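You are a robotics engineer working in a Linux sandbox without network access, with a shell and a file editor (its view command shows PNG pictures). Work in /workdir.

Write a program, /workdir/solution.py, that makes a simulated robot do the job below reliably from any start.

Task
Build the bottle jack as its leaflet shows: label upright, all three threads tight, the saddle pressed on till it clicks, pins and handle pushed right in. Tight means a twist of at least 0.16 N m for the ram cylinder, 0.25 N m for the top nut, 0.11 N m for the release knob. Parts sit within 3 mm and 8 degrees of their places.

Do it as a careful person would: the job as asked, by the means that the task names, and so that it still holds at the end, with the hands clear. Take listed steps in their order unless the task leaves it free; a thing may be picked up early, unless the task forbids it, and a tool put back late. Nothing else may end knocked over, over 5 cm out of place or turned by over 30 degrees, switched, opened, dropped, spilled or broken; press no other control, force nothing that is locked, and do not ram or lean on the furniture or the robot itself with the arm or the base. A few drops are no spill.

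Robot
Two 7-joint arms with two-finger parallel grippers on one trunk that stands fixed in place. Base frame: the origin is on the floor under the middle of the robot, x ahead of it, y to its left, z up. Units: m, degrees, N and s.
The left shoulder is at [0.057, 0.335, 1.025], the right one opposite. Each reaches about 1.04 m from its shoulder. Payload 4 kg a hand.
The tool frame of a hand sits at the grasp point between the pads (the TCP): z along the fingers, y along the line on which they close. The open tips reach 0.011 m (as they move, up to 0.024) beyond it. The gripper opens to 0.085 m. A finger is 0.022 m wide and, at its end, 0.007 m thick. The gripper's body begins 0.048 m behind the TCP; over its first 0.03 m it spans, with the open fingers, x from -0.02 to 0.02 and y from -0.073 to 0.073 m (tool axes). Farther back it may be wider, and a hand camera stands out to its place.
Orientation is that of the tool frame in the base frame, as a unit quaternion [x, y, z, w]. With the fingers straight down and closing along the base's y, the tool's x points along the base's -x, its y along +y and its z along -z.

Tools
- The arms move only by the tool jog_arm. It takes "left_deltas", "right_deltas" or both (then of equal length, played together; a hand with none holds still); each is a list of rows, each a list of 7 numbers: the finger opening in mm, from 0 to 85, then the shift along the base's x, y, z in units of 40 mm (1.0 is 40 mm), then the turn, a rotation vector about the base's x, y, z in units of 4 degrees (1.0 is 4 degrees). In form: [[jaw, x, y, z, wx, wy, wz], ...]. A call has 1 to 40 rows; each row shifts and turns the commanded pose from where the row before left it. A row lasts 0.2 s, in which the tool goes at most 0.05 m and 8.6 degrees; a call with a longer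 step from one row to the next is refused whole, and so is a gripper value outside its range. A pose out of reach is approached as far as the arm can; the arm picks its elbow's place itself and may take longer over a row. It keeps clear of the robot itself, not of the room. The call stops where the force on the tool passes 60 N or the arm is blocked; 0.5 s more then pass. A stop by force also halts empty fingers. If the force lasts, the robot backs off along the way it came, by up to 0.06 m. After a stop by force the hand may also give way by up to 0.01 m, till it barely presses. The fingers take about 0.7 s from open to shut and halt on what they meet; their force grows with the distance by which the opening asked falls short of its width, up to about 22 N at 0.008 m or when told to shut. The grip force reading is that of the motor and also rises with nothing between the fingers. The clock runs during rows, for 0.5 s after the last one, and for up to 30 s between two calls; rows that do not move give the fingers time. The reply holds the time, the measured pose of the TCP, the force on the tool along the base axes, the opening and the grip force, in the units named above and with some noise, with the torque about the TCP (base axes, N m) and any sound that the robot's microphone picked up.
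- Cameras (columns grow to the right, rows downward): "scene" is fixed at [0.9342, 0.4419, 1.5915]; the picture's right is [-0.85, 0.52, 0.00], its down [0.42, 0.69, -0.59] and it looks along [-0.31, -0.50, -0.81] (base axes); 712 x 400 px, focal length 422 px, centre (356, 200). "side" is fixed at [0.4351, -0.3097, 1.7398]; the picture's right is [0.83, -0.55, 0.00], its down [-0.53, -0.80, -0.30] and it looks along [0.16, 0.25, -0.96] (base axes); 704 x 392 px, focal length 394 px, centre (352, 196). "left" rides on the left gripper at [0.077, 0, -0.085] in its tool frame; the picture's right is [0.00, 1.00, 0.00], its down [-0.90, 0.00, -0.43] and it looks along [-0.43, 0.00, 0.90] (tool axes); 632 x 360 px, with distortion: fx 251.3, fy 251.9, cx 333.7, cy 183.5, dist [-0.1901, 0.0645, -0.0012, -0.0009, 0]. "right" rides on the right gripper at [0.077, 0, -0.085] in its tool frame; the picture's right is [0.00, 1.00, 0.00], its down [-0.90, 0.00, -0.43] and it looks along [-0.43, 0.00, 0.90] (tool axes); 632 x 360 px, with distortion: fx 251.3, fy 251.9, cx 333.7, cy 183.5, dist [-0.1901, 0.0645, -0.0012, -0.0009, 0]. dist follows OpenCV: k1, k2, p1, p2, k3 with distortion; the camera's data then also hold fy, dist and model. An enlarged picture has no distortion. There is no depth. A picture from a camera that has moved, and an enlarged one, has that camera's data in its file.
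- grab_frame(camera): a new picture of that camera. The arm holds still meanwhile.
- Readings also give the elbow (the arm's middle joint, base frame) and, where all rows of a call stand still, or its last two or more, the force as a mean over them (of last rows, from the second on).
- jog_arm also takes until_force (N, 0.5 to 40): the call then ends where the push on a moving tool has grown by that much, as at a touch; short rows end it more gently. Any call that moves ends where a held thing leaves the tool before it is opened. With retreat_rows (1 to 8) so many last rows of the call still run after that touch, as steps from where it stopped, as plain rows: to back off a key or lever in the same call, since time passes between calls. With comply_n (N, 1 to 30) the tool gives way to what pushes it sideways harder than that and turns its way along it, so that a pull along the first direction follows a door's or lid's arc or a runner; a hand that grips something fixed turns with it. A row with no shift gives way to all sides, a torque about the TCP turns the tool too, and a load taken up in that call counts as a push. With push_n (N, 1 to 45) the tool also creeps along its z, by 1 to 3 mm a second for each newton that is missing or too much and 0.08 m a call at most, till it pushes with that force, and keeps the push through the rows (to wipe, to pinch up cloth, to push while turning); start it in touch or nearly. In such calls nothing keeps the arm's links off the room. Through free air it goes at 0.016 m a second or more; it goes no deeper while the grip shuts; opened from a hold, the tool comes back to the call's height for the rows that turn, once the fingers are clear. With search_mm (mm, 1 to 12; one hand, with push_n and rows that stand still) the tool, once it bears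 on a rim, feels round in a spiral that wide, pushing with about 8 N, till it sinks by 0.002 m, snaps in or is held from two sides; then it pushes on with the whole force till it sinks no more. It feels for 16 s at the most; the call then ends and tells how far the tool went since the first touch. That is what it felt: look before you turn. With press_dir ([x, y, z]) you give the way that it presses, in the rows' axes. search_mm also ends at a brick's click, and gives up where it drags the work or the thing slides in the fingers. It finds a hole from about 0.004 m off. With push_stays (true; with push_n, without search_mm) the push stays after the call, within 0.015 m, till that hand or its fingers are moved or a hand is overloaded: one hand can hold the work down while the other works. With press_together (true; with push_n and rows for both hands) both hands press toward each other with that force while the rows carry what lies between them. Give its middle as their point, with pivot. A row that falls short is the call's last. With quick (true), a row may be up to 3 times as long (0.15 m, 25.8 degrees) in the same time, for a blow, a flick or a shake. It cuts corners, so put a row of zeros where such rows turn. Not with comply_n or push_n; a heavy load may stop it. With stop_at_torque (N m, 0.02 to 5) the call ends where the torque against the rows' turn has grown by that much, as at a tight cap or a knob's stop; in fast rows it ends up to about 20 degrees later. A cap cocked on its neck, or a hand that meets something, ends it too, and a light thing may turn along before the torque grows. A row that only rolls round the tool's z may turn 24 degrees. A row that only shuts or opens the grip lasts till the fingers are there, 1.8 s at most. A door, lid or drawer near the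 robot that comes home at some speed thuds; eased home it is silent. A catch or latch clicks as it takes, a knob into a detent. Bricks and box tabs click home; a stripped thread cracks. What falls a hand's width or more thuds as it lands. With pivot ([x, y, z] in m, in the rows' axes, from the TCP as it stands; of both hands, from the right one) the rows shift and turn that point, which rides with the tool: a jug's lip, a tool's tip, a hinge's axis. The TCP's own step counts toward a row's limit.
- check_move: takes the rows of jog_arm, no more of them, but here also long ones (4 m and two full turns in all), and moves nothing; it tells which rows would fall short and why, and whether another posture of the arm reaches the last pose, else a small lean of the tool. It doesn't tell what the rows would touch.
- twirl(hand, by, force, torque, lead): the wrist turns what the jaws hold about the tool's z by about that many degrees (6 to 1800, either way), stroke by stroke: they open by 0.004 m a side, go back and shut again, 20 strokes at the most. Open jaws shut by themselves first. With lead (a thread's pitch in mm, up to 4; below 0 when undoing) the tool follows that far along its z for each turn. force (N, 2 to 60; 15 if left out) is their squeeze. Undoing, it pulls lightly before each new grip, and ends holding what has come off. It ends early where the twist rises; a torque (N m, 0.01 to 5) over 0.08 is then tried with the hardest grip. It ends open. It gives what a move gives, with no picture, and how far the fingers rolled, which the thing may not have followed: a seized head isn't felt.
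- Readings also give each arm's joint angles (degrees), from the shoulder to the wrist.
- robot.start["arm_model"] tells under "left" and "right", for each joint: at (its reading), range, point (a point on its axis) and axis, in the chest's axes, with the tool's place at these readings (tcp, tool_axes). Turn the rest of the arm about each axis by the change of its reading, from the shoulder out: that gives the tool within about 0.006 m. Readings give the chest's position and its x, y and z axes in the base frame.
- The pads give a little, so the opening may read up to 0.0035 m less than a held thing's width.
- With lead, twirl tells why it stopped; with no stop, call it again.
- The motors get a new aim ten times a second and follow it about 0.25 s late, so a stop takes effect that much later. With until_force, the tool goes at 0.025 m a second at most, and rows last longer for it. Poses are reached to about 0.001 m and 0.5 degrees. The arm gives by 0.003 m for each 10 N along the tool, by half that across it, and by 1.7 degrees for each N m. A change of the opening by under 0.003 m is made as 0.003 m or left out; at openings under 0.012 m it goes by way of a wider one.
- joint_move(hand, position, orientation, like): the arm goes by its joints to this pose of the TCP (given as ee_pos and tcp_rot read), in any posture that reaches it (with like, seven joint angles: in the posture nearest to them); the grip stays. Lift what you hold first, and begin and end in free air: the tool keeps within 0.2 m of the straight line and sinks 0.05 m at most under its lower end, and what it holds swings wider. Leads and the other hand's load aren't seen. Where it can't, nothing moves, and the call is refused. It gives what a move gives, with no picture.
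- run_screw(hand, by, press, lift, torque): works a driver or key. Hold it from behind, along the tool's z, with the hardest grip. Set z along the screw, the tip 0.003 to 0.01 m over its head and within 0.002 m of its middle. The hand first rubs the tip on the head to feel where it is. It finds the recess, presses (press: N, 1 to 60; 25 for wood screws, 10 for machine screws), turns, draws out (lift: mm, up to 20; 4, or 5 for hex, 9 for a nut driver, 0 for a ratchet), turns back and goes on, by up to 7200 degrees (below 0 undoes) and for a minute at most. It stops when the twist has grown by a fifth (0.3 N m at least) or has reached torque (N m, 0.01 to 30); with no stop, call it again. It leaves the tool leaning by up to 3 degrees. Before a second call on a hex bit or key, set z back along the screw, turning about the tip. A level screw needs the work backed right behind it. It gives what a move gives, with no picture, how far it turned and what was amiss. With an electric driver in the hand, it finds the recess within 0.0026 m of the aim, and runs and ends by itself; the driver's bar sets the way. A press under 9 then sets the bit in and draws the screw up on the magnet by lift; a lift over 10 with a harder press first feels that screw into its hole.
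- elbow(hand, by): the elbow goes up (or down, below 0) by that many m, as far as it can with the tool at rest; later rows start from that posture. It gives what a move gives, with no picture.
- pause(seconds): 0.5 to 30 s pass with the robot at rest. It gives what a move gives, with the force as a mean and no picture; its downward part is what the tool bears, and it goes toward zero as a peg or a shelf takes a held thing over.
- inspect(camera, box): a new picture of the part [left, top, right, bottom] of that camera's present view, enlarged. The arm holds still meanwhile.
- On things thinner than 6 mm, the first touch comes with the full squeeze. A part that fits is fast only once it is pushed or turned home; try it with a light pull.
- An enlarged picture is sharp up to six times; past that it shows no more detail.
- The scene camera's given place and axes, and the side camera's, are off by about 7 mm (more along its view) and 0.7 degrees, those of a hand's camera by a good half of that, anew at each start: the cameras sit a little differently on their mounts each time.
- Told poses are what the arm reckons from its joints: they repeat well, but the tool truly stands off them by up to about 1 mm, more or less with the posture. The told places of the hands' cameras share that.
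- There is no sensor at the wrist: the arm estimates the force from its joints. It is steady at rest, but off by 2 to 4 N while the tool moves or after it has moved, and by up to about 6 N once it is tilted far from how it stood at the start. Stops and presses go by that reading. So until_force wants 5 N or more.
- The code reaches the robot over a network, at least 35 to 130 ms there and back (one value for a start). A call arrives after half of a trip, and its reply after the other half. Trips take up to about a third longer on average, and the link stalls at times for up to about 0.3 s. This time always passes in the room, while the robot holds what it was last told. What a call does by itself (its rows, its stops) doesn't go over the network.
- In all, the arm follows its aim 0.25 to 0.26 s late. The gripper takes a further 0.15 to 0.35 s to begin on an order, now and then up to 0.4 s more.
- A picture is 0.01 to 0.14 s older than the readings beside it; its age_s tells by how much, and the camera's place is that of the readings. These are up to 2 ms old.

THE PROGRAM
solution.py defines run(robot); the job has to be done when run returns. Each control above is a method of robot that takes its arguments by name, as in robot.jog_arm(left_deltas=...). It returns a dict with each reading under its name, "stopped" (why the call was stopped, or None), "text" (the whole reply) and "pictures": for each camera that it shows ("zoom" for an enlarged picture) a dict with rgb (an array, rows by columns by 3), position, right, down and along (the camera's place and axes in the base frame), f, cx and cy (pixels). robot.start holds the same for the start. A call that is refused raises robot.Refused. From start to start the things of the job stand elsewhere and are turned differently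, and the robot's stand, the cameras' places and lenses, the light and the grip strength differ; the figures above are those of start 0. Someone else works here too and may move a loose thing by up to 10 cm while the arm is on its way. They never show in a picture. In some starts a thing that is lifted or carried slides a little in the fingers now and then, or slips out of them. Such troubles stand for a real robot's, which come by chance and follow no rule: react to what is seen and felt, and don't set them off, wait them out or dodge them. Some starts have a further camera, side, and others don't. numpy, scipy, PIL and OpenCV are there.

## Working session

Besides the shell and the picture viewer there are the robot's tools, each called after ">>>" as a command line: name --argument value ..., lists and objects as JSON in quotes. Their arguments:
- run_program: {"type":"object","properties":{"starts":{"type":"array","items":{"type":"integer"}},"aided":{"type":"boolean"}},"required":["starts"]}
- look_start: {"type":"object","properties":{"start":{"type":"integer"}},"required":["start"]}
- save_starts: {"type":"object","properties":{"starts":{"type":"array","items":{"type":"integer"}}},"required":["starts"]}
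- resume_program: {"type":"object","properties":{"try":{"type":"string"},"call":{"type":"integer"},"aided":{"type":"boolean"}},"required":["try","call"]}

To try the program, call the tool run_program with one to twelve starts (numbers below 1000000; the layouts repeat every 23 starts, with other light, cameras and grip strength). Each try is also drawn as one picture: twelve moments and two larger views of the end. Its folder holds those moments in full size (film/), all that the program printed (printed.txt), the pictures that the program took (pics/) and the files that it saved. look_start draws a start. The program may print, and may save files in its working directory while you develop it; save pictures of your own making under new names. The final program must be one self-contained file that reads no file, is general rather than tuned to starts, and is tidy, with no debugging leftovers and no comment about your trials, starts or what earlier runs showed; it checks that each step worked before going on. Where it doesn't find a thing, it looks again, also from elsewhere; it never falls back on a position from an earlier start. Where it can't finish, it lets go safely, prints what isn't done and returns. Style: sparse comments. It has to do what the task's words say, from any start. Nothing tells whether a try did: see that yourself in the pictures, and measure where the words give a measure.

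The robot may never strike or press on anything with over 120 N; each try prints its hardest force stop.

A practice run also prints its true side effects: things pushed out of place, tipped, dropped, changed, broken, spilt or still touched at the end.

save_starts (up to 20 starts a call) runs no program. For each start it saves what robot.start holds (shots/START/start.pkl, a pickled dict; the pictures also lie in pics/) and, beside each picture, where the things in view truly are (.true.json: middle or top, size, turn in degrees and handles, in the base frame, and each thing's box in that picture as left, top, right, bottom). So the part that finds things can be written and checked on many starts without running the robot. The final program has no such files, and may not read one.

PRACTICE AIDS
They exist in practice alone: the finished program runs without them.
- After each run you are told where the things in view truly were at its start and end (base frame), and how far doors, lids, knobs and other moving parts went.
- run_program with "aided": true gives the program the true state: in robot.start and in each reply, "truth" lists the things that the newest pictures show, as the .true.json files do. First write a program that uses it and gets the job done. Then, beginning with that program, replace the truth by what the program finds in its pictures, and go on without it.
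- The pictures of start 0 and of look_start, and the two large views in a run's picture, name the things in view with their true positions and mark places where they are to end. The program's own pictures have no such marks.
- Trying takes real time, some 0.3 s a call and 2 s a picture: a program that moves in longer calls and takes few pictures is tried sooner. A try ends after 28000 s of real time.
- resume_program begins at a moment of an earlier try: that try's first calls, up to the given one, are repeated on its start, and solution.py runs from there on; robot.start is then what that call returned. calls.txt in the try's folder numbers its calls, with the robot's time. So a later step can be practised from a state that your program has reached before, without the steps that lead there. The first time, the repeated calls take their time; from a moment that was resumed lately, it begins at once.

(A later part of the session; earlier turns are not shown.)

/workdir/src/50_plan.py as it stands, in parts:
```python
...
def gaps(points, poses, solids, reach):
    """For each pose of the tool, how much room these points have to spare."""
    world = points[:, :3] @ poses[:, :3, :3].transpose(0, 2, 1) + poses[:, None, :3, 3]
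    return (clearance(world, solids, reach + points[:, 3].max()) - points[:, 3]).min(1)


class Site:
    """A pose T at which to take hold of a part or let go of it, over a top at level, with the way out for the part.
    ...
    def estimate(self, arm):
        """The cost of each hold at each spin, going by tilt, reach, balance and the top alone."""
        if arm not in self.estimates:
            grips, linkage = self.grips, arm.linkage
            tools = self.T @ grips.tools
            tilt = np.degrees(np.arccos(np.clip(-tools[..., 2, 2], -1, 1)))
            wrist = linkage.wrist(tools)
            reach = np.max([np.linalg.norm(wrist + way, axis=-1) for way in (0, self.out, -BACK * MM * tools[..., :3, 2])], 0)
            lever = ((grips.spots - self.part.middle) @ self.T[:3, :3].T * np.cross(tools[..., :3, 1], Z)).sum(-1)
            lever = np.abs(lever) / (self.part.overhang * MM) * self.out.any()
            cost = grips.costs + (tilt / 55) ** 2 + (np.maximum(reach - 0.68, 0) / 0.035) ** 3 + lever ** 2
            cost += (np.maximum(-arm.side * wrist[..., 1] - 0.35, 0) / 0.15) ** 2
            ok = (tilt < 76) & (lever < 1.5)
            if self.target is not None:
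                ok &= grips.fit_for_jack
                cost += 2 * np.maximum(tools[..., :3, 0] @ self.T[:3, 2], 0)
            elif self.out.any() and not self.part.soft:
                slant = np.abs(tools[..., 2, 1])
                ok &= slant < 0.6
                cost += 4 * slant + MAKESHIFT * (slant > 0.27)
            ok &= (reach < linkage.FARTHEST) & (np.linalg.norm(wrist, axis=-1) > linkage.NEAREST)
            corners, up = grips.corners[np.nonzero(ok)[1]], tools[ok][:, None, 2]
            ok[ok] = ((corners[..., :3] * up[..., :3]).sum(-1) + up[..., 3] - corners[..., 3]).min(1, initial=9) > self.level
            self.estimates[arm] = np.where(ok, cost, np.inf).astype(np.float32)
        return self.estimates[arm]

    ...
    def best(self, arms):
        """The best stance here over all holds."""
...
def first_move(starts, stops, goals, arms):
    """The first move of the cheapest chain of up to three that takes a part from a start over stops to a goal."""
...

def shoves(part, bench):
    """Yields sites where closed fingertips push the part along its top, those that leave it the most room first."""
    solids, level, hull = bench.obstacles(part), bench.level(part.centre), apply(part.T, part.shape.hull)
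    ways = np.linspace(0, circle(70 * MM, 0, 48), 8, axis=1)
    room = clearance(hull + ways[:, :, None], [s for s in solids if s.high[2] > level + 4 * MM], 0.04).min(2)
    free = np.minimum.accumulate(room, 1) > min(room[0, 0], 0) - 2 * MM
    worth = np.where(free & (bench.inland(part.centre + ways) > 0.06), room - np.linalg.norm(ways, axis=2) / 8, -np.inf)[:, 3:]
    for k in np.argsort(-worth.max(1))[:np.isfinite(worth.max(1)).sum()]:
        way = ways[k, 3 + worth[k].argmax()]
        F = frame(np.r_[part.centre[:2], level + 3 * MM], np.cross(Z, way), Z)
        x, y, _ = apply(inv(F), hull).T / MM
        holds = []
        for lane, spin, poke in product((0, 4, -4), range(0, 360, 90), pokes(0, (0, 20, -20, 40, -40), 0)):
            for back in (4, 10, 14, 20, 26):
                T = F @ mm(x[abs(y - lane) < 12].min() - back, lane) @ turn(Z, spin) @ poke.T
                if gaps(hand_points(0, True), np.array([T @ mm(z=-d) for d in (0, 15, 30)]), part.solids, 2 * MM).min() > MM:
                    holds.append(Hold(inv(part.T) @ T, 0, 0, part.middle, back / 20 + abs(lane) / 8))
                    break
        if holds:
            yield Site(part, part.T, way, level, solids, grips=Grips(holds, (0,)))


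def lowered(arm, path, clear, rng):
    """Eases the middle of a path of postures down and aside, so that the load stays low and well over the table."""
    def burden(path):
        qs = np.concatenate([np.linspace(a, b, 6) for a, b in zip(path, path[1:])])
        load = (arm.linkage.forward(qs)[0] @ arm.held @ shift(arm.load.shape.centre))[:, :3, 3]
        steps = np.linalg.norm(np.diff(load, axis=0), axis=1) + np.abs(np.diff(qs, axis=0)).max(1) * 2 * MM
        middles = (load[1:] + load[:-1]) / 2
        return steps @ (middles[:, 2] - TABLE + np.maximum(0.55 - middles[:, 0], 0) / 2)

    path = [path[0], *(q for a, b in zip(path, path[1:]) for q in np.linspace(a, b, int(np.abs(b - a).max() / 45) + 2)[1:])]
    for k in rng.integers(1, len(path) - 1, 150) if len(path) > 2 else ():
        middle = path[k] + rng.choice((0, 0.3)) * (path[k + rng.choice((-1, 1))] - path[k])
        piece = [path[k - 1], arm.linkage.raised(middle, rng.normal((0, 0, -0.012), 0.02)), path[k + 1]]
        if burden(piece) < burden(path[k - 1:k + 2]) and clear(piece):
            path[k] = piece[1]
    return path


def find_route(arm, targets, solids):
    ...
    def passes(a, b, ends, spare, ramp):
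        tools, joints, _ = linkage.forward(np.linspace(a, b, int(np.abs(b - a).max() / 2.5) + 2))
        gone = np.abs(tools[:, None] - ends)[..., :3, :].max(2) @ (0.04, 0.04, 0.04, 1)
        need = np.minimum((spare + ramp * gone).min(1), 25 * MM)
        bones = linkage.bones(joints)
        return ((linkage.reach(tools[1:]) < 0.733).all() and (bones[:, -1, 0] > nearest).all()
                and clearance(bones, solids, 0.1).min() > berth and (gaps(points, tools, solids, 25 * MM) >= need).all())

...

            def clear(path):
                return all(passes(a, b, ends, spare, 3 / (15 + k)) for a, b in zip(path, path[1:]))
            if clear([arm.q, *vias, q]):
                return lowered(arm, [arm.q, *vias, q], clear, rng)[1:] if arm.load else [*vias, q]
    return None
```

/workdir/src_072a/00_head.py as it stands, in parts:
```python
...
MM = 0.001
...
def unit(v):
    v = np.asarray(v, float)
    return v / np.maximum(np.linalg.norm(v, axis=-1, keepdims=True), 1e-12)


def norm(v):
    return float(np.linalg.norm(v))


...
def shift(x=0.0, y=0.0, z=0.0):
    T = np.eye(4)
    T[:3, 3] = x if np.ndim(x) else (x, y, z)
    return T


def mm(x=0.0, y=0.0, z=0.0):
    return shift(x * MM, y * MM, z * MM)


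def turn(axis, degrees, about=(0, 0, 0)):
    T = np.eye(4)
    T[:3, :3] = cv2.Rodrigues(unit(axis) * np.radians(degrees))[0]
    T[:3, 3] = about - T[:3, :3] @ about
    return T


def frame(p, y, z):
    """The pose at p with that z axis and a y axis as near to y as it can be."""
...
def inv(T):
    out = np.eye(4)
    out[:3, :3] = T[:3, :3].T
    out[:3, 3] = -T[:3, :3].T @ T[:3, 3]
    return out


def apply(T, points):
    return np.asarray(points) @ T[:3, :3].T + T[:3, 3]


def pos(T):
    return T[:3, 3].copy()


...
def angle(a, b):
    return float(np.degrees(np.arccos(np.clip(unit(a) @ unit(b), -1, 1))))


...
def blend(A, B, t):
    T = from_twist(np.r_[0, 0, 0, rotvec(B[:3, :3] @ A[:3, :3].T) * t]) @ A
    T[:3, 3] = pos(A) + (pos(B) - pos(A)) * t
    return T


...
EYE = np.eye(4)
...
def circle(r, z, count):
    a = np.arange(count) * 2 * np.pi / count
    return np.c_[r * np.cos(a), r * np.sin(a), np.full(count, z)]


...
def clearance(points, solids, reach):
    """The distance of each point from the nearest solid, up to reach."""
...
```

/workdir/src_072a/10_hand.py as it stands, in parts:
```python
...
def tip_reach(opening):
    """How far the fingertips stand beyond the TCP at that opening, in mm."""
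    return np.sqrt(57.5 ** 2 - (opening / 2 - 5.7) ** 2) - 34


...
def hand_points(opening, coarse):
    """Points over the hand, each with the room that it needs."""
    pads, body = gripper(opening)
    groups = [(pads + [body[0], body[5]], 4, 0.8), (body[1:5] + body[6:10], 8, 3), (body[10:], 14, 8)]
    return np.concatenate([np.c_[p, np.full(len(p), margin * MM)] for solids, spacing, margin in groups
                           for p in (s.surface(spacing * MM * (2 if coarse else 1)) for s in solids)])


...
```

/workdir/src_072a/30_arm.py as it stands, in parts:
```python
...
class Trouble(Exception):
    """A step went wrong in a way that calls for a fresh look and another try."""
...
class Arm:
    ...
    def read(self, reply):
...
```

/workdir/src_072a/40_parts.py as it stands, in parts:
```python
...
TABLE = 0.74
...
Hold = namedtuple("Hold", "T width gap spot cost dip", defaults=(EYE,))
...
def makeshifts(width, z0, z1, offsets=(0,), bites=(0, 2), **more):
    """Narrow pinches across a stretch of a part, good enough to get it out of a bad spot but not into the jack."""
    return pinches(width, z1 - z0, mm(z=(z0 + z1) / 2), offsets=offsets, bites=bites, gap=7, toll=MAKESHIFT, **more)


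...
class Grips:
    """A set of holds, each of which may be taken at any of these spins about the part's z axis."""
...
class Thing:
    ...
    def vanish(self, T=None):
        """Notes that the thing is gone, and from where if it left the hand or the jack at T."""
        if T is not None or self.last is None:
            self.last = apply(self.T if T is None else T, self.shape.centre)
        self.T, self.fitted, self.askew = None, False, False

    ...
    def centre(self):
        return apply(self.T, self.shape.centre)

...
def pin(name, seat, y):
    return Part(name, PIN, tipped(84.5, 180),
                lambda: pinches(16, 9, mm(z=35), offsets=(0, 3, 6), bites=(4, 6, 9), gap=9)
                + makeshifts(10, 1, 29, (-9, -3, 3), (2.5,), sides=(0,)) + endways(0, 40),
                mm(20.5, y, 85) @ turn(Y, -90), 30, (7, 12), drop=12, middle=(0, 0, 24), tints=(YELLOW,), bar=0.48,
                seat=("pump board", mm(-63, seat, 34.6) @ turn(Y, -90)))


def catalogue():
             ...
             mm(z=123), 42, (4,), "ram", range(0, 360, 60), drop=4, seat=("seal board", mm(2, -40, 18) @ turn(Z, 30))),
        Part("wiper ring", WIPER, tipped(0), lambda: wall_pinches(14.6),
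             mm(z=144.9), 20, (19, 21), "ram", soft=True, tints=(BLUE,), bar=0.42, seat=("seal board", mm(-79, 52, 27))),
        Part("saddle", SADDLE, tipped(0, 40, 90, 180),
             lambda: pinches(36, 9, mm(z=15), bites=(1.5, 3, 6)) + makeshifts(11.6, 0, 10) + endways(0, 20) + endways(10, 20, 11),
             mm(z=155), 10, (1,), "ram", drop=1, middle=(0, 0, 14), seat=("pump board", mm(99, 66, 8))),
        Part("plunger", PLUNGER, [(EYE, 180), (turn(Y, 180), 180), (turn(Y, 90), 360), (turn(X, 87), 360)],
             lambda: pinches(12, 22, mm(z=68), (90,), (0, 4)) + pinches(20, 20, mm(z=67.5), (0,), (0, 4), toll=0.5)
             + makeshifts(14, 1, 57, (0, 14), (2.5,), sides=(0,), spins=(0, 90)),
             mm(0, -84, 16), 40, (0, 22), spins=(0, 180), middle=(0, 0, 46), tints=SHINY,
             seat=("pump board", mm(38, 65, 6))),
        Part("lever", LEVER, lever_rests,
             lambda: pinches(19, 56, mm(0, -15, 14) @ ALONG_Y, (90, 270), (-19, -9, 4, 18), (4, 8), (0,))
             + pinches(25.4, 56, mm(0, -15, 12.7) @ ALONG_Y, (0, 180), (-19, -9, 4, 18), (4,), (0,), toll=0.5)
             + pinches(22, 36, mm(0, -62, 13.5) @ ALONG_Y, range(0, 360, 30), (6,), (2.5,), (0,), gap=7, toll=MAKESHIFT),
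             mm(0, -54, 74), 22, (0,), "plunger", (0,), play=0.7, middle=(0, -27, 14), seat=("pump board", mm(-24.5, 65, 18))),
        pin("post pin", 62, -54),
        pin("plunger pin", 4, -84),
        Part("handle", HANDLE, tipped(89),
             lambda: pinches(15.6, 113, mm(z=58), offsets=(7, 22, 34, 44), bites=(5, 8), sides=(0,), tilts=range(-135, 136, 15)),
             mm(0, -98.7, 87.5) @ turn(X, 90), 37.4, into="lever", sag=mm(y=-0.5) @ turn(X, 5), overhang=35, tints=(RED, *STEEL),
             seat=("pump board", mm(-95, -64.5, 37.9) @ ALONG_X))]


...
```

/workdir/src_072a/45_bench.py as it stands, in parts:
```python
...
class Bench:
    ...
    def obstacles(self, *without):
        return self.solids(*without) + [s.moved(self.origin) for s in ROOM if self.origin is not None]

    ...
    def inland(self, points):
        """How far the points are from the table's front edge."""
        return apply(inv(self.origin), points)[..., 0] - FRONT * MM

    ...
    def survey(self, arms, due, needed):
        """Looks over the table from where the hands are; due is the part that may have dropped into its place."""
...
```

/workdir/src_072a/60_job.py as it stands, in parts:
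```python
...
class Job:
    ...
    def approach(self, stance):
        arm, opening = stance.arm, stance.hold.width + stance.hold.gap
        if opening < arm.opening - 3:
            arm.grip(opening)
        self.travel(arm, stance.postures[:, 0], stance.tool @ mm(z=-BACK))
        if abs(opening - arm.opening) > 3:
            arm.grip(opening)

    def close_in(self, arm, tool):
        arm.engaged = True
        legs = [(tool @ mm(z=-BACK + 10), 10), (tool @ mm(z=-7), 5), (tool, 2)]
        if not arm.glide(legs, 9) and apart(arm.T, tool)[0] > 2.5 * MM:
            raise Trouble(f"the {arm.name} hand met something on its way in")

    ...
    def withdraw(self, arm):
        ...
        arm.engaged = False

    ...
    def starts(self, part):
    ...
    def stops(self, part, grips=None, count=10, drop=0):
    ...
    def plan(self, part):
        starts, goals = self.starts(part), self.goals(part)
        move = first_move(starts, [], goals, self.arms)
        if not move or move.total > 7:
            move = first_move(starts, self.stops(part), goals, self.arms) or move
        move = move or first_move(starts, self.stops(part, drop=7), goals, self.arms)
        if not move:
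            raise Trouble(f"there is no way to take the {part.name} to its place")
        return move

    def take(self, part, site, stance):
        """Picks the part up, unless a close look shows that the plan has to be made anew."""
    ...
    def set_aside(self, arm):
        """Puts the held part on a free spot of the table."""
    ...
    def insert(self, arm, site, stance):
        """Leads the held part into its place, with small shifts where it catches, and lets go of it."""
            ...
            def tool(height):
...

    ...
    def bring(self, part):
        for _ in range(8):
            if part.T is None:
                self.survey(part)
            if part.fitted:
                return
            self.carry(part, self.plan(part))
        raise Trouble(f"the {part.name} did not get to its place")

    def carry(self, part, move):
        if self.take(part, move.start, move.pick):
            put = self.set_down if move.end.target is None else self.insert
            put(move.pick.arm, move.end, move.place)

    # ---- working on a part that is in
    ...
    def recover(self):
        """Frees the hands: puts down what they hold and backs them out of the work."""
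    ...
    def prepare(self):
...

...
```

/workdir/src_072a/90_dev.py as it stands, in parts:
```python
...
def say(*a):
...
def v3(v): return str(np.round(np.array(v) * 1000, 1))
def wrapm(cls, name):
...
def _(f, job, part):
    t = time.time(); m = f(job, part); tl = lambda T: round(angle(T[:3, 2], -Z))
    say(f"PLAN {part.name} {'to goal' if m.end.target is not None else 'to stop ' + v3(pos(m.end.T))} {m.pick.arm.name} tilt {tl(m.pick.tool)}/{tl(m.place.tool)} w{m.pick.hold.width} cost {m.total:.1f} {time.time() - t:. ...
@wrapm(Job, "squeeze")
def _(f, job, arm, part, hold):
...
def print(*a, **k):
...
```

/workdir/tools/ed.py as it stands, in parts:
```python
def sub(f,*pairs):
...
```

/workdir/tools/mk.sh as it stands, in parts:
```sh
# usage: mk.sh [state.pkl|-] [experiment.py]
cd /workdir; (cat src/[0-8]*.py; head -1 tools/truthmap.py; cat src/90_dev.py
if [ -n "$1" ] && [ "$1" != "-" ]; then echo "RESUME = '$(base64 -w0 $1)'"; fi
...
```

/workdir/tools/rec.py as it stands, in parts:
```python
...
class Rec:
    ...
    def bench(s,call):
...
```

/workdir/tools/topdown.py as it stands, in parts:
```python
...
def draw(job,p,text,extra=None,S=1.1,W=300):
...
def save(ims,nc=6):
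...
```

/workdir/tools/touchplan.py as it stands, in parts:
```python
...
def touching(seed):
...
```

```bash
cd /workdir && cat > /tmp/e.py <<'E'
import sys; sys.path.insert(0,'tools')
from ed import *
sub('50_plan.py','''            def clear(path):
                return all(passes(a, b, ends, spare, 3 / (15 + k)) for a, b in zip(path, path[1:]))
            if clear([arm.q, *vias, q]):
''','''            def clear(path, ramp=0.4):
                return all(passes(a, b, ends, spare, ramp) for a, b in zip(path, path[1:]))
            if clear([arm.q, *vias, q], 3 / (15 + k)):
''')
sub('60_job.py','''        move = move or first_move(starts, self.stops(part, drop=7), goals, self.arms)
        if not move:
            raise Trouble(f"there is no way to take the {part.name} to its place")
        return move
''','''        return move or first_move(starts, self.stops(part, drop=7), goals, self.arms)
''','''            self.carry(part, self.plan(part))
        raise Trouble(f"the {part.name} did not get to its place")

    def carry(self, part, move):
        if self.take(part, move.start, move.pick):
            put = self.set_down if move.end.target is None else self.insert
            put(move.pick.arm, move.end, move.place)
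''','''            self.carry(part)
        raise Trouble(f"the {part.name} did not get to its place")

    def carry(self, part):
        move = self.plan(part)
        if not move:
            self.nudge(part)
        elif self.take(part, move.start, move.pick):
            put = self.set_down if move.end.target is None else self.insert
            put(move.pick.arm, move.end, move.place)

    def nudge(self, part):
        """Pushes a loose part that cannot be taken where it lies."""
        stances = () if part.fitted else (site.best(self.arms) for site in shoves(part, self.bench))
        stance = next((stance for stance in stances if stance.cost < np.inf), None)
        if not stance:
            raise Trouble(f"there is no way to take the {part.name} to its place")
        arm = stance.arm
        self.approach(stance)
        self.close_in(arm, stance.tool)
        arm.move(stance.look, 4, 9)
        part.vanish(shift(pos(arm.T) - pos(stance.tool)) @ part.T)
        arm.move(blend(arm.aim, stance.tool, 0.1), 4)
        self.withdraw(arm)
''','''        self.carry(part, self.plan(part))
        raise Trouble(f"the {part.name} {fault}")''','''        self.carry(part)
        raise Trouble(f"the {part.name} {fault}")''')
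sub('90_dev.py','''    t = time.time(); m = f(job, part); tl = lambda T: round(angle(T[:3, 2], -Z))
''','''    t = time.time(); m = f(job, part); tl = lambda T: round(angle(T[:3, 2], -Z))
    if not m: return say("PLAN none", part.name, v3(part.centre))
''','''@wrapm(Job, "squeeze")''','''@wrapm(Job, "nudge")
def _(f, job, part):
    c = part.centre; f(job, part); say(" NUDGE", part.name, v3(c), v3(part.last))
@wrapm(Job, "squeeze")''')
E
python3 /tmp/e.py; cat > tools/nudgetest.py <<'E'
import sys
sys.path.insert(0,'/workdir/tools')
from topdown import *
if __name__=='__main__':
    ims=[]
    for seed in map(int,sys.argv[1:]):
        F,job,p=touching(seed); out=[]; extra=[]; T0=p.T
        for k in range(4):
            t=time.time()
            if min(s.best(job.arms).cost for s in job.starts(p))<np.inf: out.append('PICK'); break
            st=next(((s,st) for s in shoves(p,job.bench) for st in [s.best(job.arms)] if st.cost<np.inf),None)
            if not st: out.append(f'none {time.time()-t:.0f}s'); break
            s,st=st; out.append(f"{np.round(s.out[:2]*1000)} t{angle(st.tool[:3,2],-Z):.0f} {time.time()-t:.0f}s")
            P=apply(st.tool,hand_points(0,False)[:,:3]); extra.append((P[P[:,2]<s.level+0.02],(0,160,0)))
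            p.T=shift(s.out*(1-0.004/norm(s.out)))@p.T; extra.append((apply(p.T,p.shape.hull),(0,200,255)))
        print(seed,p.name,*out,flush=True); p.T=T0
        ims.append(draw(job,p,f"{seed} {p.name} {out[-1]}",extra))
    save(ims)
E
export OMP_NUM_THREADS=1 OPENBLAS_NUM_THREADS=1; timeout 570 python3 tools/nudgetest.py 376 100 321 35 211 276 229 320 8 102 24 245 388 179 205 270 119 286 325 39 124 33 59 343
```

```text
376 handle [ 35. -20.] t40 1s [30.  0.] t20 0s [30.  4.] t0 0s PICK
100 lever [ 0. 30.] t0 9s [ 0. 30.] t0 10s [ 0. 30.] t40 10s PICK
321 lever [65. 27.] t20 5s PICK
35 lever [ -0. -30.] t40 10s [-9. 69.] t0 9s PICK
211 oil tank none 3s
276 oil tank none 3s
229 plunger [-68.  18.] t20 3s PICK
320 plunger [69.  9.] t20 5s PICK
8 plunger [-30.   0.] t20 4s [-30.   0.] t20 4s [68. 18.] t20 2s [-30.   0.] t0 0s
102 plunger pin [-30.   0.] t20 5s [-40.   0.] t20 6s [40.  5.] t20 6s [68. 18.] t20 4s
24 plunger pin [68. 18.] t20 4s PICK
245 plunger pin [29. -8.] t40 5s [29. -8.] t40 4s [-29.   8.] t20 4s [29. -8.] t40 4s
388 plunger pin [65. 27.] t20 4s PICK
179 post pin [40.  0.] t40 1s [70.  0.] t40 1s PICK
205 post pin [-65.  27.] t20 3s PICK
270 post pin none 9s
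119 ram cylinder none 3s
286 release knob [-8. 29.] t40 7s none 8s
325 release knob none 6s
39 release knob [50.  0.] t20 1s PICK
124 saddle [-8. 29.] t40 9s [ -0. -30.] t40 7s none 9s
33 saddle [-4. 30.] t40 5s [ -0. -30.] t40 5s [-4. 30.] t40 6s [ -0. -30.] t40 6s
59 saddle none 9s
343 top nut none 7s
```

View /tmp/m.png

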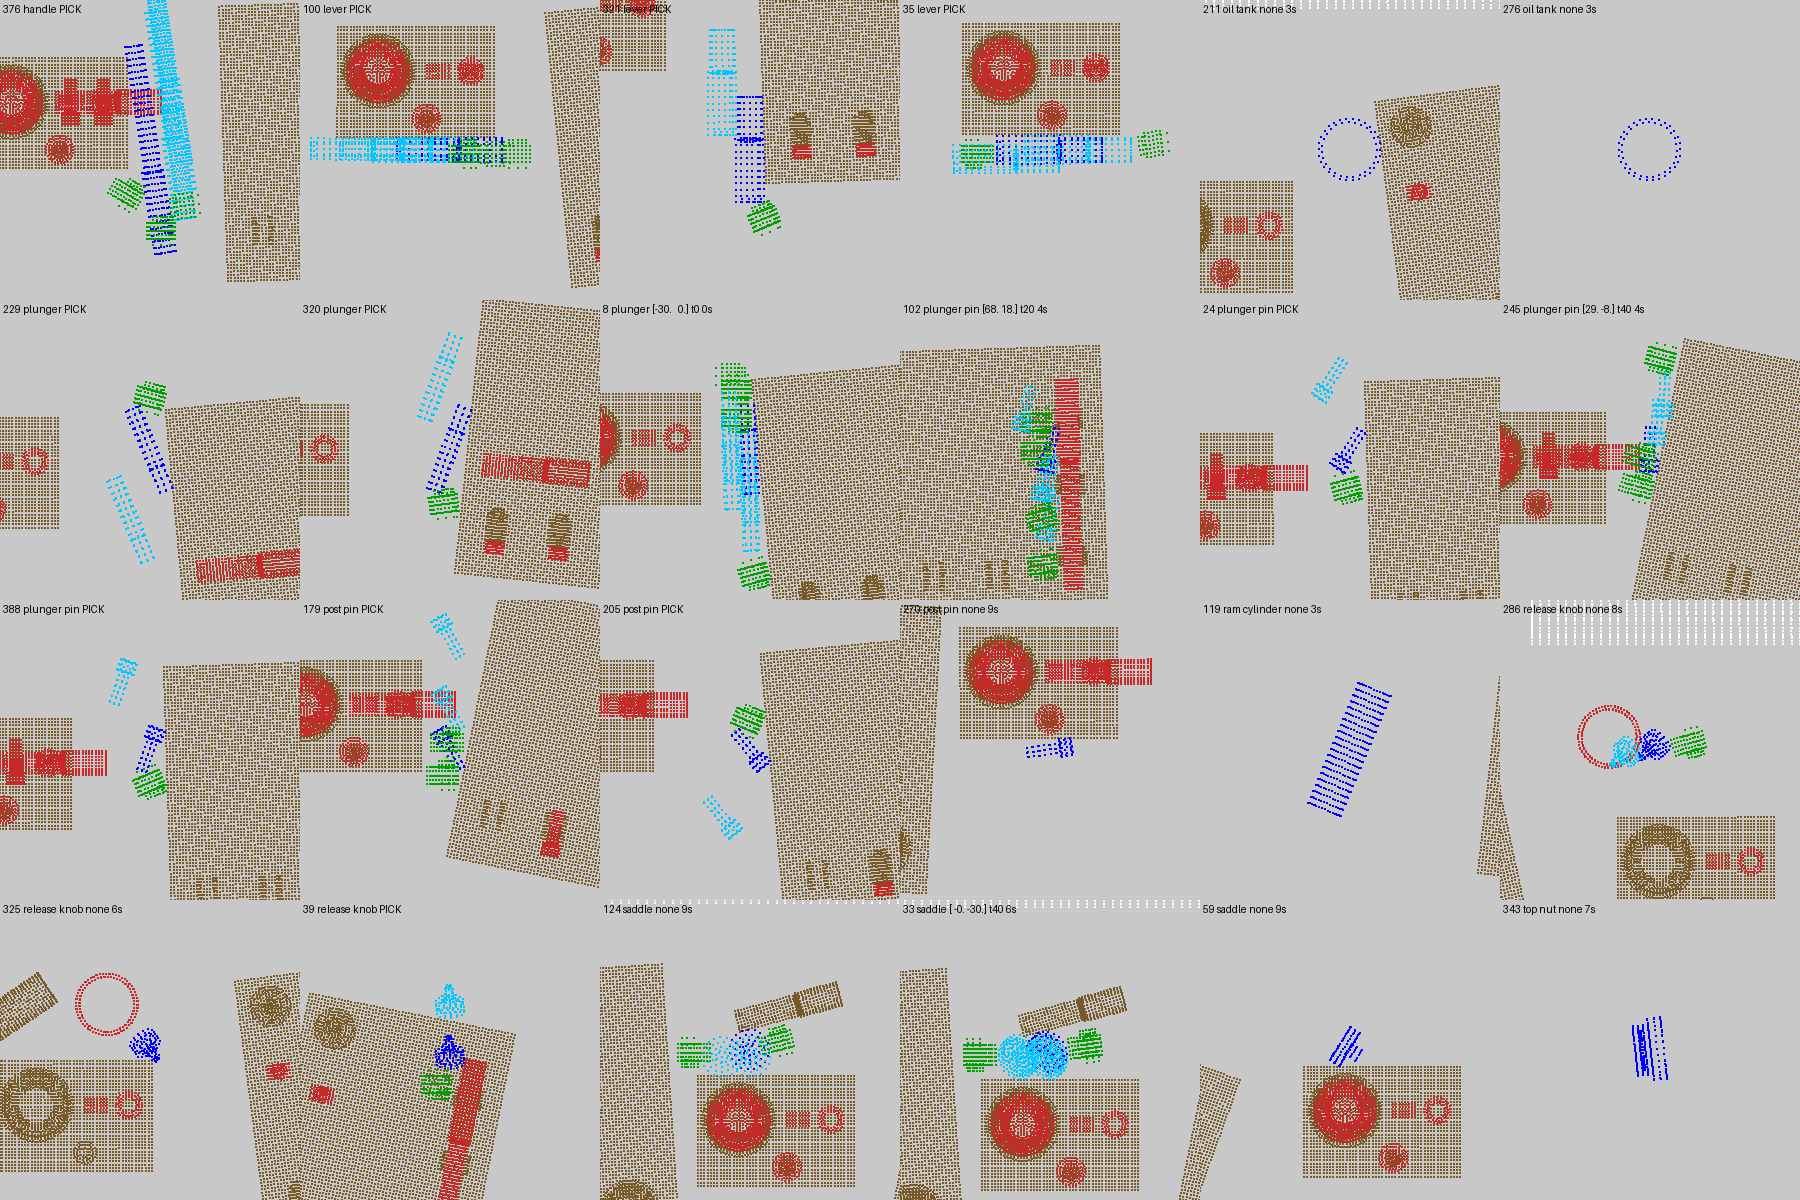

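```bash
cd /workdir && cat > /tmp/e.py <<'E'
import sys; sys.path.insert(0,'tools')
from ed import *
s=open('src/50_plan.py').read()
a,b=s.index('def shoves('),s.index('def lowered(')
s=s[:a]+'''def prods(part, way, level, solids):
    """Ways to set the closed fingertips down behind a part so that they can push it that way."""
    F = frame(np.r_[part.centre[:2], level + 2.5 * MM], np.cross(Z, way), Z)
    points, rear = hand_points(0, True), apply(inv(F) @ part.T, part.shape.hull)
    rear = rear[abs(rear[:, 1]) < 15 * MM, 0].min()
    leans = [turn(axis, tilt) @ turn(Z, spin) @ turn(Y, 180) @ mm(z=-tip_reach(0))
             for axis, tilt in [(X, 0), *product(circle(1, 0, 8), (18, 36))] for spin in range(0, 360, 90)]
    tools = np.array([F @ shift(rear, lane, -apply(T, points[:, :3])[:, 2].min()) @ T
                      for T in leans for lane in np.arange(-10, 11, 5) * MM])
    backs = np.array([shift(-unit(way) * back * MM) for back in range(-8, 33, 4)])
    tips = points[points[:, 2] > 8 * MM]
    room = np.array([gaps(tips, back @ tools, part.solids, 4 * MM) for back in backs])
    tools = (backs[len(backs) - 1 - (room[::-1] < 2 * MM).argmax(0).clip(1) + 1] @ tools)[room.min(0) < -3 * MM]
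    for others, move in ((solids + part.solids, EYE), (solids, shift(way)), (part.solids, None)):
        if len(tools):
            tools = tools[gaps(points, tools @ mm(z=-20) if move is None else move @ tools, others, MM) > 0]
    return [Hold(inv(part.T) @ T, 0, 0, part.middle, abs((inv(F) @ T @ mm(z=tip_reach(0)))[1, 3]) / (8 * MM)) for T in tools]


def shoves(part, bench):
    """Yields sites from which to push the part along its top, those that leave it the most room first."""
    solids, level, hull = bench.obstacles(part), bench.level(part.centre), apply(part.T, part.shape.hull[::2])
    ways = np.linspace(0, circle(72 * MM, 0, 48), 19, axis=1)
    room = clearance(hull + ways[:, :, None], [s for s in solids if s.high[2] > level + 4 * MM], 0.03).min(2)
    free = (np.minimum.accumulate(room, 1) > min(room[0, 0], 0) - MM) & (bench.inland(part.centre + ways) > 0.06)
    worth = room + np.linalg.norm(ways, axis=2) / 20 - np.maximum(part.centre[0] + ways[..., 0] - 0.62, 0) / 4
    for k in sorted(product(range(len(ways)), (9, 18)), key=lambda k: -worth[k]):
        holds = prods(part, ways[k], level, solids) if free[k] else []
        if holds:
            yield Site(part, part.T, ways[k], level, solids, grips=Grips(holds, (0,)))


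'''+s[b:]
s=s.replace('''            elif self.out.any() and not self.part.soft:''','''            elif self.out[2] and not self.part.soft:''')
open('src/50_plan.py','w').write(s)
E
python3 /tmp/e.py; export OMP_NUM_THREADS=1 OPENBLAS_NUM_THREADS=1; timeout 570 python3 tools/nudgetest.py 376 100 321 35 211 276 229 320 8 102 24 245 388 179 205 270 119 286 325 39 124 33 59 343
```

```text
376 handle [ 70. -19.] t18 0s [-36.  -5.] t18 0s [36.  5.] t0 0s [-36.  -5.] t18 0s
100 lever [-28.  67.] t36 3s PICK
321 lever [62. 36.] t18 1s PICK
35 lever [ -9. -71.] t18 3s PICK
211 oil tank [29. 22.] t36 3s PICK
276 oil tank none 5s
229 plunger [-67.  28.] t18 0s PICK
320 plunger [-70.  19.] t18 3s PICK
8 plunger [-72.   0.] t18 1s [-71.   9.] t18 0s PICK
102 plunger pin [-36.   0.] t0 3s [70. 19.] t18 2s PICK
24 plunger pin [-71.   9.] t18 2s PICK
245 plunger pin [36. -5.] t36 2s [-35.   9.] t18 1s [-70.  19.] t36 0s [-67.  28.] t36 0s
388 plunger pin [-71.   9.] t18 2s PICK
179 post pin [-70.  19.] t36 0s PICK
205 post pin [-67.  28.] t36 0s PICK
270 post pin [-19. -70.] t18 3s PICK
119 ram cylinder none 2s
286 release knob [-33. -14.] t36 2s [  9. -35.] t36 1s PICK
325 release knob none 3s
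39 release knob [-57.  44.] t0 0s PICK
124 saddle [-5. 36.] t36 3s PICK
33 saddle none 2s
59 saddle [ 9. 71.] t18 2s PICK
343 top nut [-72.   0.] t36 4s [-72.   0.] t36 4s none 3s
```

View /tmp/m.png

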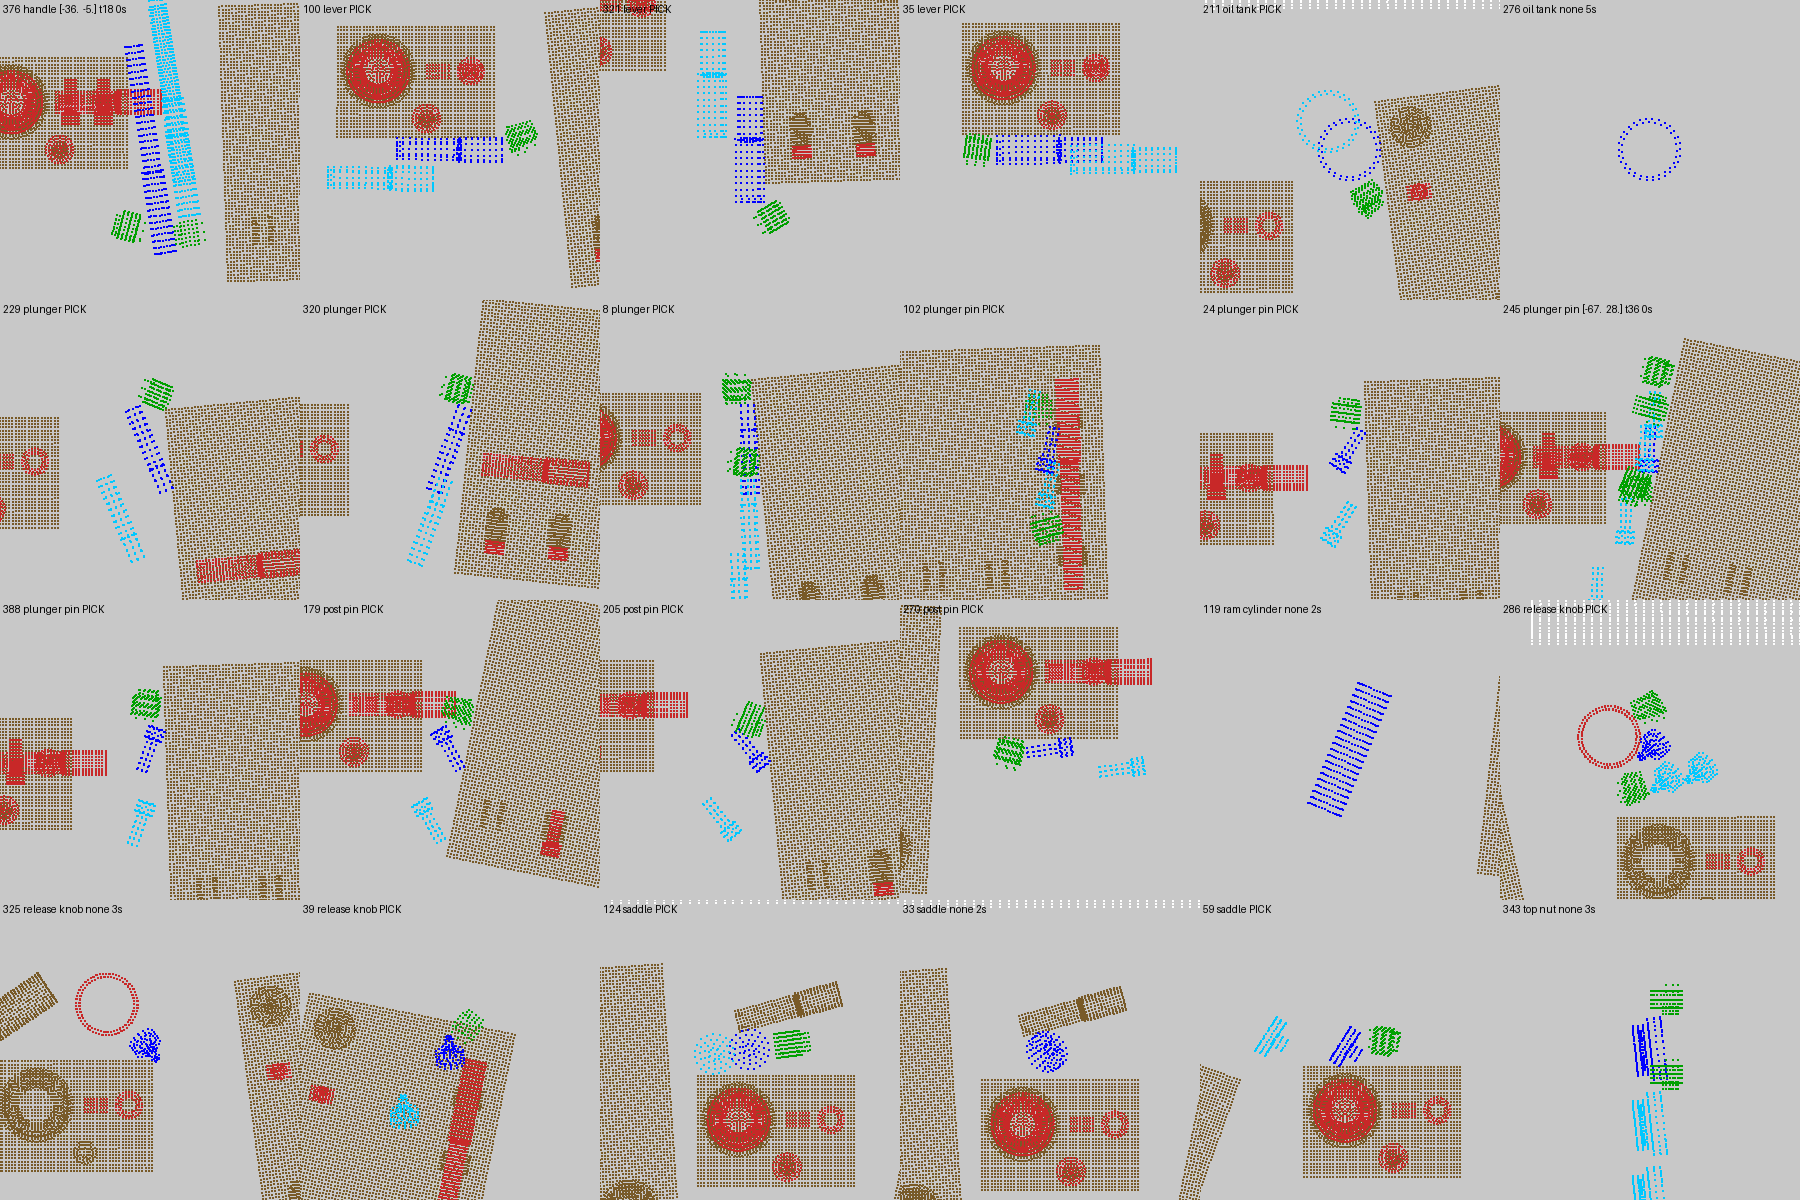

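```bash
cd /workdir && cat > /tmp/e.py <<'E'
import sys; sys.path.insert(0,'tools')
from ed import *
s=open('src/50_plan.py').read()
a,b=s.index('def prods('),s.index('def shoves(')
s=s[:a]+'''def prods(part, way, level, solids):
    """Ways to set the closed fingertips down just behind a part so that they can push it that way."""
    F = frame(np.r_[part.centre[:2], level + 2.5 * MM], np.cross(Z, way), Z)
    points, hull = hand_points(0, True), apply(inv(F) @ part.T, part.shape.hull)
    rear = hull[abs(hull[:, 1]) < 15 * MM, 0].min()
    leans = [turn(axis, tilt) @ turn(Z, spin) @ turn(Y, 180) @ mm(z=-tip_reach(0))
             for axis, tilt in [(X, 0), *product(circle(1, 0, 8), (18, 36))] for spin in range(0, 360, 90)]
    lanes = np.tile((0, 5, -5, 10, -10), len(leans))
    tools = np.array([F @ shift(rear, lane * MM, -apply(T, points[:, :3])[:, 2].min()) @ T
                      for T, lane in zip(np.repeat(leans, 5, 0), lanes)])
    backs = np.array([shift(-unit(way) * back * MM) for back in range(32, -9, -4)])
    room = np.array([gaps(points[points[:, 2] > 8 * MM], back @ tools, part.solids, 4 * MM) for back in backs])
    tools = backs[(room < 2 * MM).argmax(0) - 1] @ tools
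    checks = [(tools, solids + part.solids), (tools @ mm(z=-20), part.solids), (shift(way) @ tools, solids)]
    good = np.flatnonzero((room.min(0) < -3 * MM) & (room[0] > 2 * MM))
    for poses, others in checks:
        good = good[gaps(points, poses[good], others, MM) > 0] if len(good) else good
    return [Hold(inv(part.T) @ tools[k], 0, 0, part.middle, abs(lanes[k]) / 8) for k in good]


'''+s[b:]
open('src/50_plan.py','w').write(s)
sub('40_parts.py','makeshifts(10, 1, 29, (-9, -3, 3), (2.5,), sides=(0,))','makeshifts(10, 1, 29, (-17, -13, -9, -3, 3), (2.5,), sides=(0,))',
'makeshifts(14, 1, 57, (0, 14), (2.5,), sides=(0,), spins=(0, 90))','makeshifts(14, 1, 57, (-26, -14, 0, 14), (2.5,), sides=(0,), spins=(0, 90))',
'''sides=(0,), tilts=range(-135, 136, 15)),
             mm(0, -98.7''','''sides=(0,), tilts=range(-135, 136, 15))
             + makeshifts(15.6, 1, 114, (-10, 20), (2.5,), sides=(0,)) + makeshifts(19.6, 118, 188, (-22, -10), (2.5,), sides=(0,)),
             mm(0, -98.7''')
E
python3 /tmp/e.py; export OMP_NUM_THREADS=1 OPENBLAS_NUM_THREADS=1; timeout 570 python3 tools/nudgetest.py 376 100 321 35 211 276 229 320 8 102 24 245 388 179 205 270 119 286 325 39 124 33 59 343
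cat > exp/nudge.py <<'E'
def EXPERIMENT(job):
    b = job.bench; job.prepare(); job.survey(b.parts[0])
    for name in ("post pin", "plunger", "release knob", "lever", "handle"):
        part = b.things[name]
        try:
            if b.level(part.centre) > TABLE + 0.005:
                move = job.plan(part)
                if not job.take(part, move.start, move.pick): continue
                job.set_aside(move.pick.arm)
                part.vanish(); job.survey(part)
            say("before", name, v3(part.centre)); job.nudge(part); job.survey(part); say("after", name, v3(part.centre))
        except Trouble as t:
            say("!!", t); job.recover()
E
sh tools/mk.sh - exp/nudge.py
```

```text
376 handle PICK
100 lever [-28.  67.] t36 3s PICK
321 lever [62. 36.] t18 1s PICK
35 lever [ -9. -71.] t18 3s PICK
211 oil tank [29. 22.] t36 3s PICK
276 oil tank none 5s
229 plunger [-67.  28.] t18 0s PICK
320 plunger [-70.  19.] t18 3s PICK
8 plunger [-72.   0.] t18 1s [-71.   9.] t18 0s PICK
102 plunger pin [-36.   0.] t0 3s [70. 19.] t18 2s PICK
24 plunger pin [-71.   9.] t18 2s PICK
245 plunger pin [36. -5.] t36 2s [-35.   9.] t18 1s [-70.  19.] t36 0s [-67.  28.] t36 0s
388 plunger pin [-71.   9.] t18 2s PICK
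179 post pin [-70.  19.] t36 0s PICK
205 post pin [-67.  28.] t36 0s PICK
270 post pin [-19. -70.] t18 3s PICK
119 ram cylinder none 2s
286 release knob [-33. -14.] t36 2s [  9. -35.] t36 1s PICK
325 release knob none 3s
39 release knob [-57.  44.] t0 0s PICK
124 saddle [-5. 36.] t36 3s PICK
33 saddle none 2s
59 saddle [ 9. 71.] t18 2s PICK
343 top nut [-72.   0.] t36 4s [-72.   0.] t36 4s none 3s
2432 solution.py
```

>>> run_program --starts '[8,4]' --aided true

```text
start 8: the program ran to its end; ended at 354 s after 377 calls; force stops 0; side effects: none; picture: runs/072_start8/film.png
truly, at the start (base frame, m): tank o-ring middle [0.465, 0.191, 0.769], turned -96.0 degrees; oil tank middle [0.696, -0.006, 0.79], turned -179.0 degrees; jack ram middle [0.575, 0.276, 0.82], turned -96.0 degrees; wiper ring middle [0.487, 0.284, 0.769], turned -96.0 degrees; pump plunger middle [0.6, -0.177, 0.786], turned -88.0 degrees; pump lever middle [0.407, -0.05, 0.753], turned -65.0 degrees; clevis pin middle [0.479, -0.185, 0.775], turned -88.0 degrees; clevis pin middle [0.481, -0.243, 0.775], turned -88.0 degrees; jack handle middle [0.566, -0.309, 0.778], turned 2.0 degrees; ram cylinder middle [0.647, 0.382, 0.756], turned -12.0 degrees; top nut middle [0.557, 0.185, 0.771], turned -96.0 degrees; jack saddle middle [0.623, -0.107, 0.75], turned -88.0 degrees; release knob middle [0.68, -0.077, 0.753], turned -46.0 degrees; jack parts board middle [0.564, -0.244, 0.759], turned -88.0 degrees; jack base middle [0.589, 0.01, 0.788], turned -90.0 degrees; paste tin middle [0.559, 0.476, 0.749], turned -90.0 degrees
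truly, at the end (base frame, m): tank o-ring middle [0.465, 0.191, 0.769], turned -96.0 degrees; oil tank middle [0.696, -0.006, 0.79], turned -179.0 degrees; jack ram middle [0.575, 0.276, 0.82], turned -96.0 degrees; wiper ring middle [0.487, 0.284, 0.769], turned -96.0 degrees; pump plunger middle [0.6, -0.177, 0.786], turned -88.0 degrees; pump lever middle [0.407, -0.05, 0.753], turned -65.0 degrees; clevis pin middle [0.458, 0.075, 0.747], turned -59.0 degrees; clevis pin middle [0.481, -0.243, 0.775], turned -88.0 degrees; jack handle middle [0.566, -0.309, 0.778], turned 2.0 degrees; ram cylinder middle [0.647, 0.382, 0.756], turned -12.0 degrees; top nut middle [0.557, 0.185, 0.771], turned -96.0 degrees; jack saddle middle [0.623, -0.107, 0.75], turned -88.0 degrees; release knob middle [0.68, -0.077, 0.753], turned -46.0 degrees; jack parts board middle [0.561, 0.225, 0.755], turned -96.0 degrees; jack parts board middle [0.564, -0.244, 0.759], turned -88.0 degrees
truly, parts that move: seal kit box left front ear turns from 90 (shut) to 0 (open) degrees: -0 at the start, -0 to -0 on the way, -0 at the end
job, part)
                            ~^^^^^^^^^^^
  File "solution.py", line 1840, in survey
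    raise Stuck(f"the {due.name if self.bench.base.T is not None else 'base'} is nowhere to be seen")
<run_path>.Stuck: the post pin is nowhere to be seen

done 0 calls 377 clock 342 real 362

start 4: the program ran to its end; ended at 253 s after 287 calls; force stops 0; side effects: none; picture: runs/072_start4/film.png
truly, at the start (base frame, m): tank o-ring middle [0.453, 0.137, 0.769], turned -78.0 degrees; oil tank middle [0.712, 0.039, 0.79], turned 175.0 degrees; jack ram middle [0.53, 0.253, 0.82], turned -78.0 degrees; wiper ring middle [0.444, 0.232, 0.769], turned -78.0 degrees; pump plunger middle [0.646, -0.254, 0.786], turned -96.0 degrees; pump lever middle [0.581, -0.282, 0.771], turned -96.0 degrees; clevis pin middle [0.524, -0.246, 0.775], turned -96.0 degrees; clevis pin middle [0.519, -0.304, 0.775], turned -96.0 degrees; jack handle middle [0.595, -0.38, 0.778], turned -6.0 degrees; ram cylinder middle [0.404, -0.051, 0.756], turned -177.0 degrees; top nut middle [0.4, 0.038, 0.753], turned -19.0 degrees; jack saddle middle [0.705, -0.261, 0.758], turned -96.0 degrees; release knob middle [0.685, -0.128, 0.753], turned 163.0 degrees; jack parts board middle [0.533, 0.2, 0.755], turned -78.0 degrees; jack base middle [0.589, -0.04, 0.788], turned -90.0 degrees; paste tin middle [0.559, 0.426, 0.749], turned -90.0 degrees
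truly, at the end (base frame, m): tank o-ring middle [0.453, 0.137, 0.769], turned -78.0 degrees; oil tank middle [0.712, 0.039, 0.79], turned 175.0 degrees; jack ram middle [0.53, 0.253, 0.82], turned -78.0 degrees; wiper ring middle [0.444, 0.232, 0.769], turned -78.0 degrees; pump plunger middle [0.646, -0.254, 0.786], turned -96.0 degrees; pump lever middle [0.581, -0.282, 0.771], turned -96.0 degrees; clevis pin middle [0.482, -0.006, 0.747], turned 90.0 degrees; clevis pin middle [0.519, -0.304, 0.775], turned -96.0 degrees; jack handle middle [0.595, -0.38, 0.778], turned -6.0 degrees; ram cylinder middle [0.404, -0.051, 0.756], turned -177.0 degrees; top nut middle [0.4, 0.038, 0.753], turned -19.0 degrees; jack saddle middle [0.705, -0.261, 0.758], turned -96.0 degrees; release knob middle [0.685, -0.128, 0.753], turned 163.0 degrees; o-ring carton middle [0.459, 0.426, 0.75], turned -4.0 degrees; jack parts board middle [0.533, 0.2, 0.755], turned -78.0 degrees; jack parts board middle [0.601, -0.316, 0.759], turned -96.0 degrees
truly, parts that move: seal kit box left front ear turns from 90 (shut) to 0 (open) degrees: -0 at the start, -0 to -0 on the way, -0 at the end
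job, part)
                            ~^^^^^^^^^^^
  File "solution.py", line 1840, in survey
    raise Stuck(f"the {due.name if self.bench.base.T is not None else 'base'} is nowhere to be seen")
<run_path>.Stuck: the post pin is nowhere to be seen

done 0 calls 287 clock 239 real 276
```

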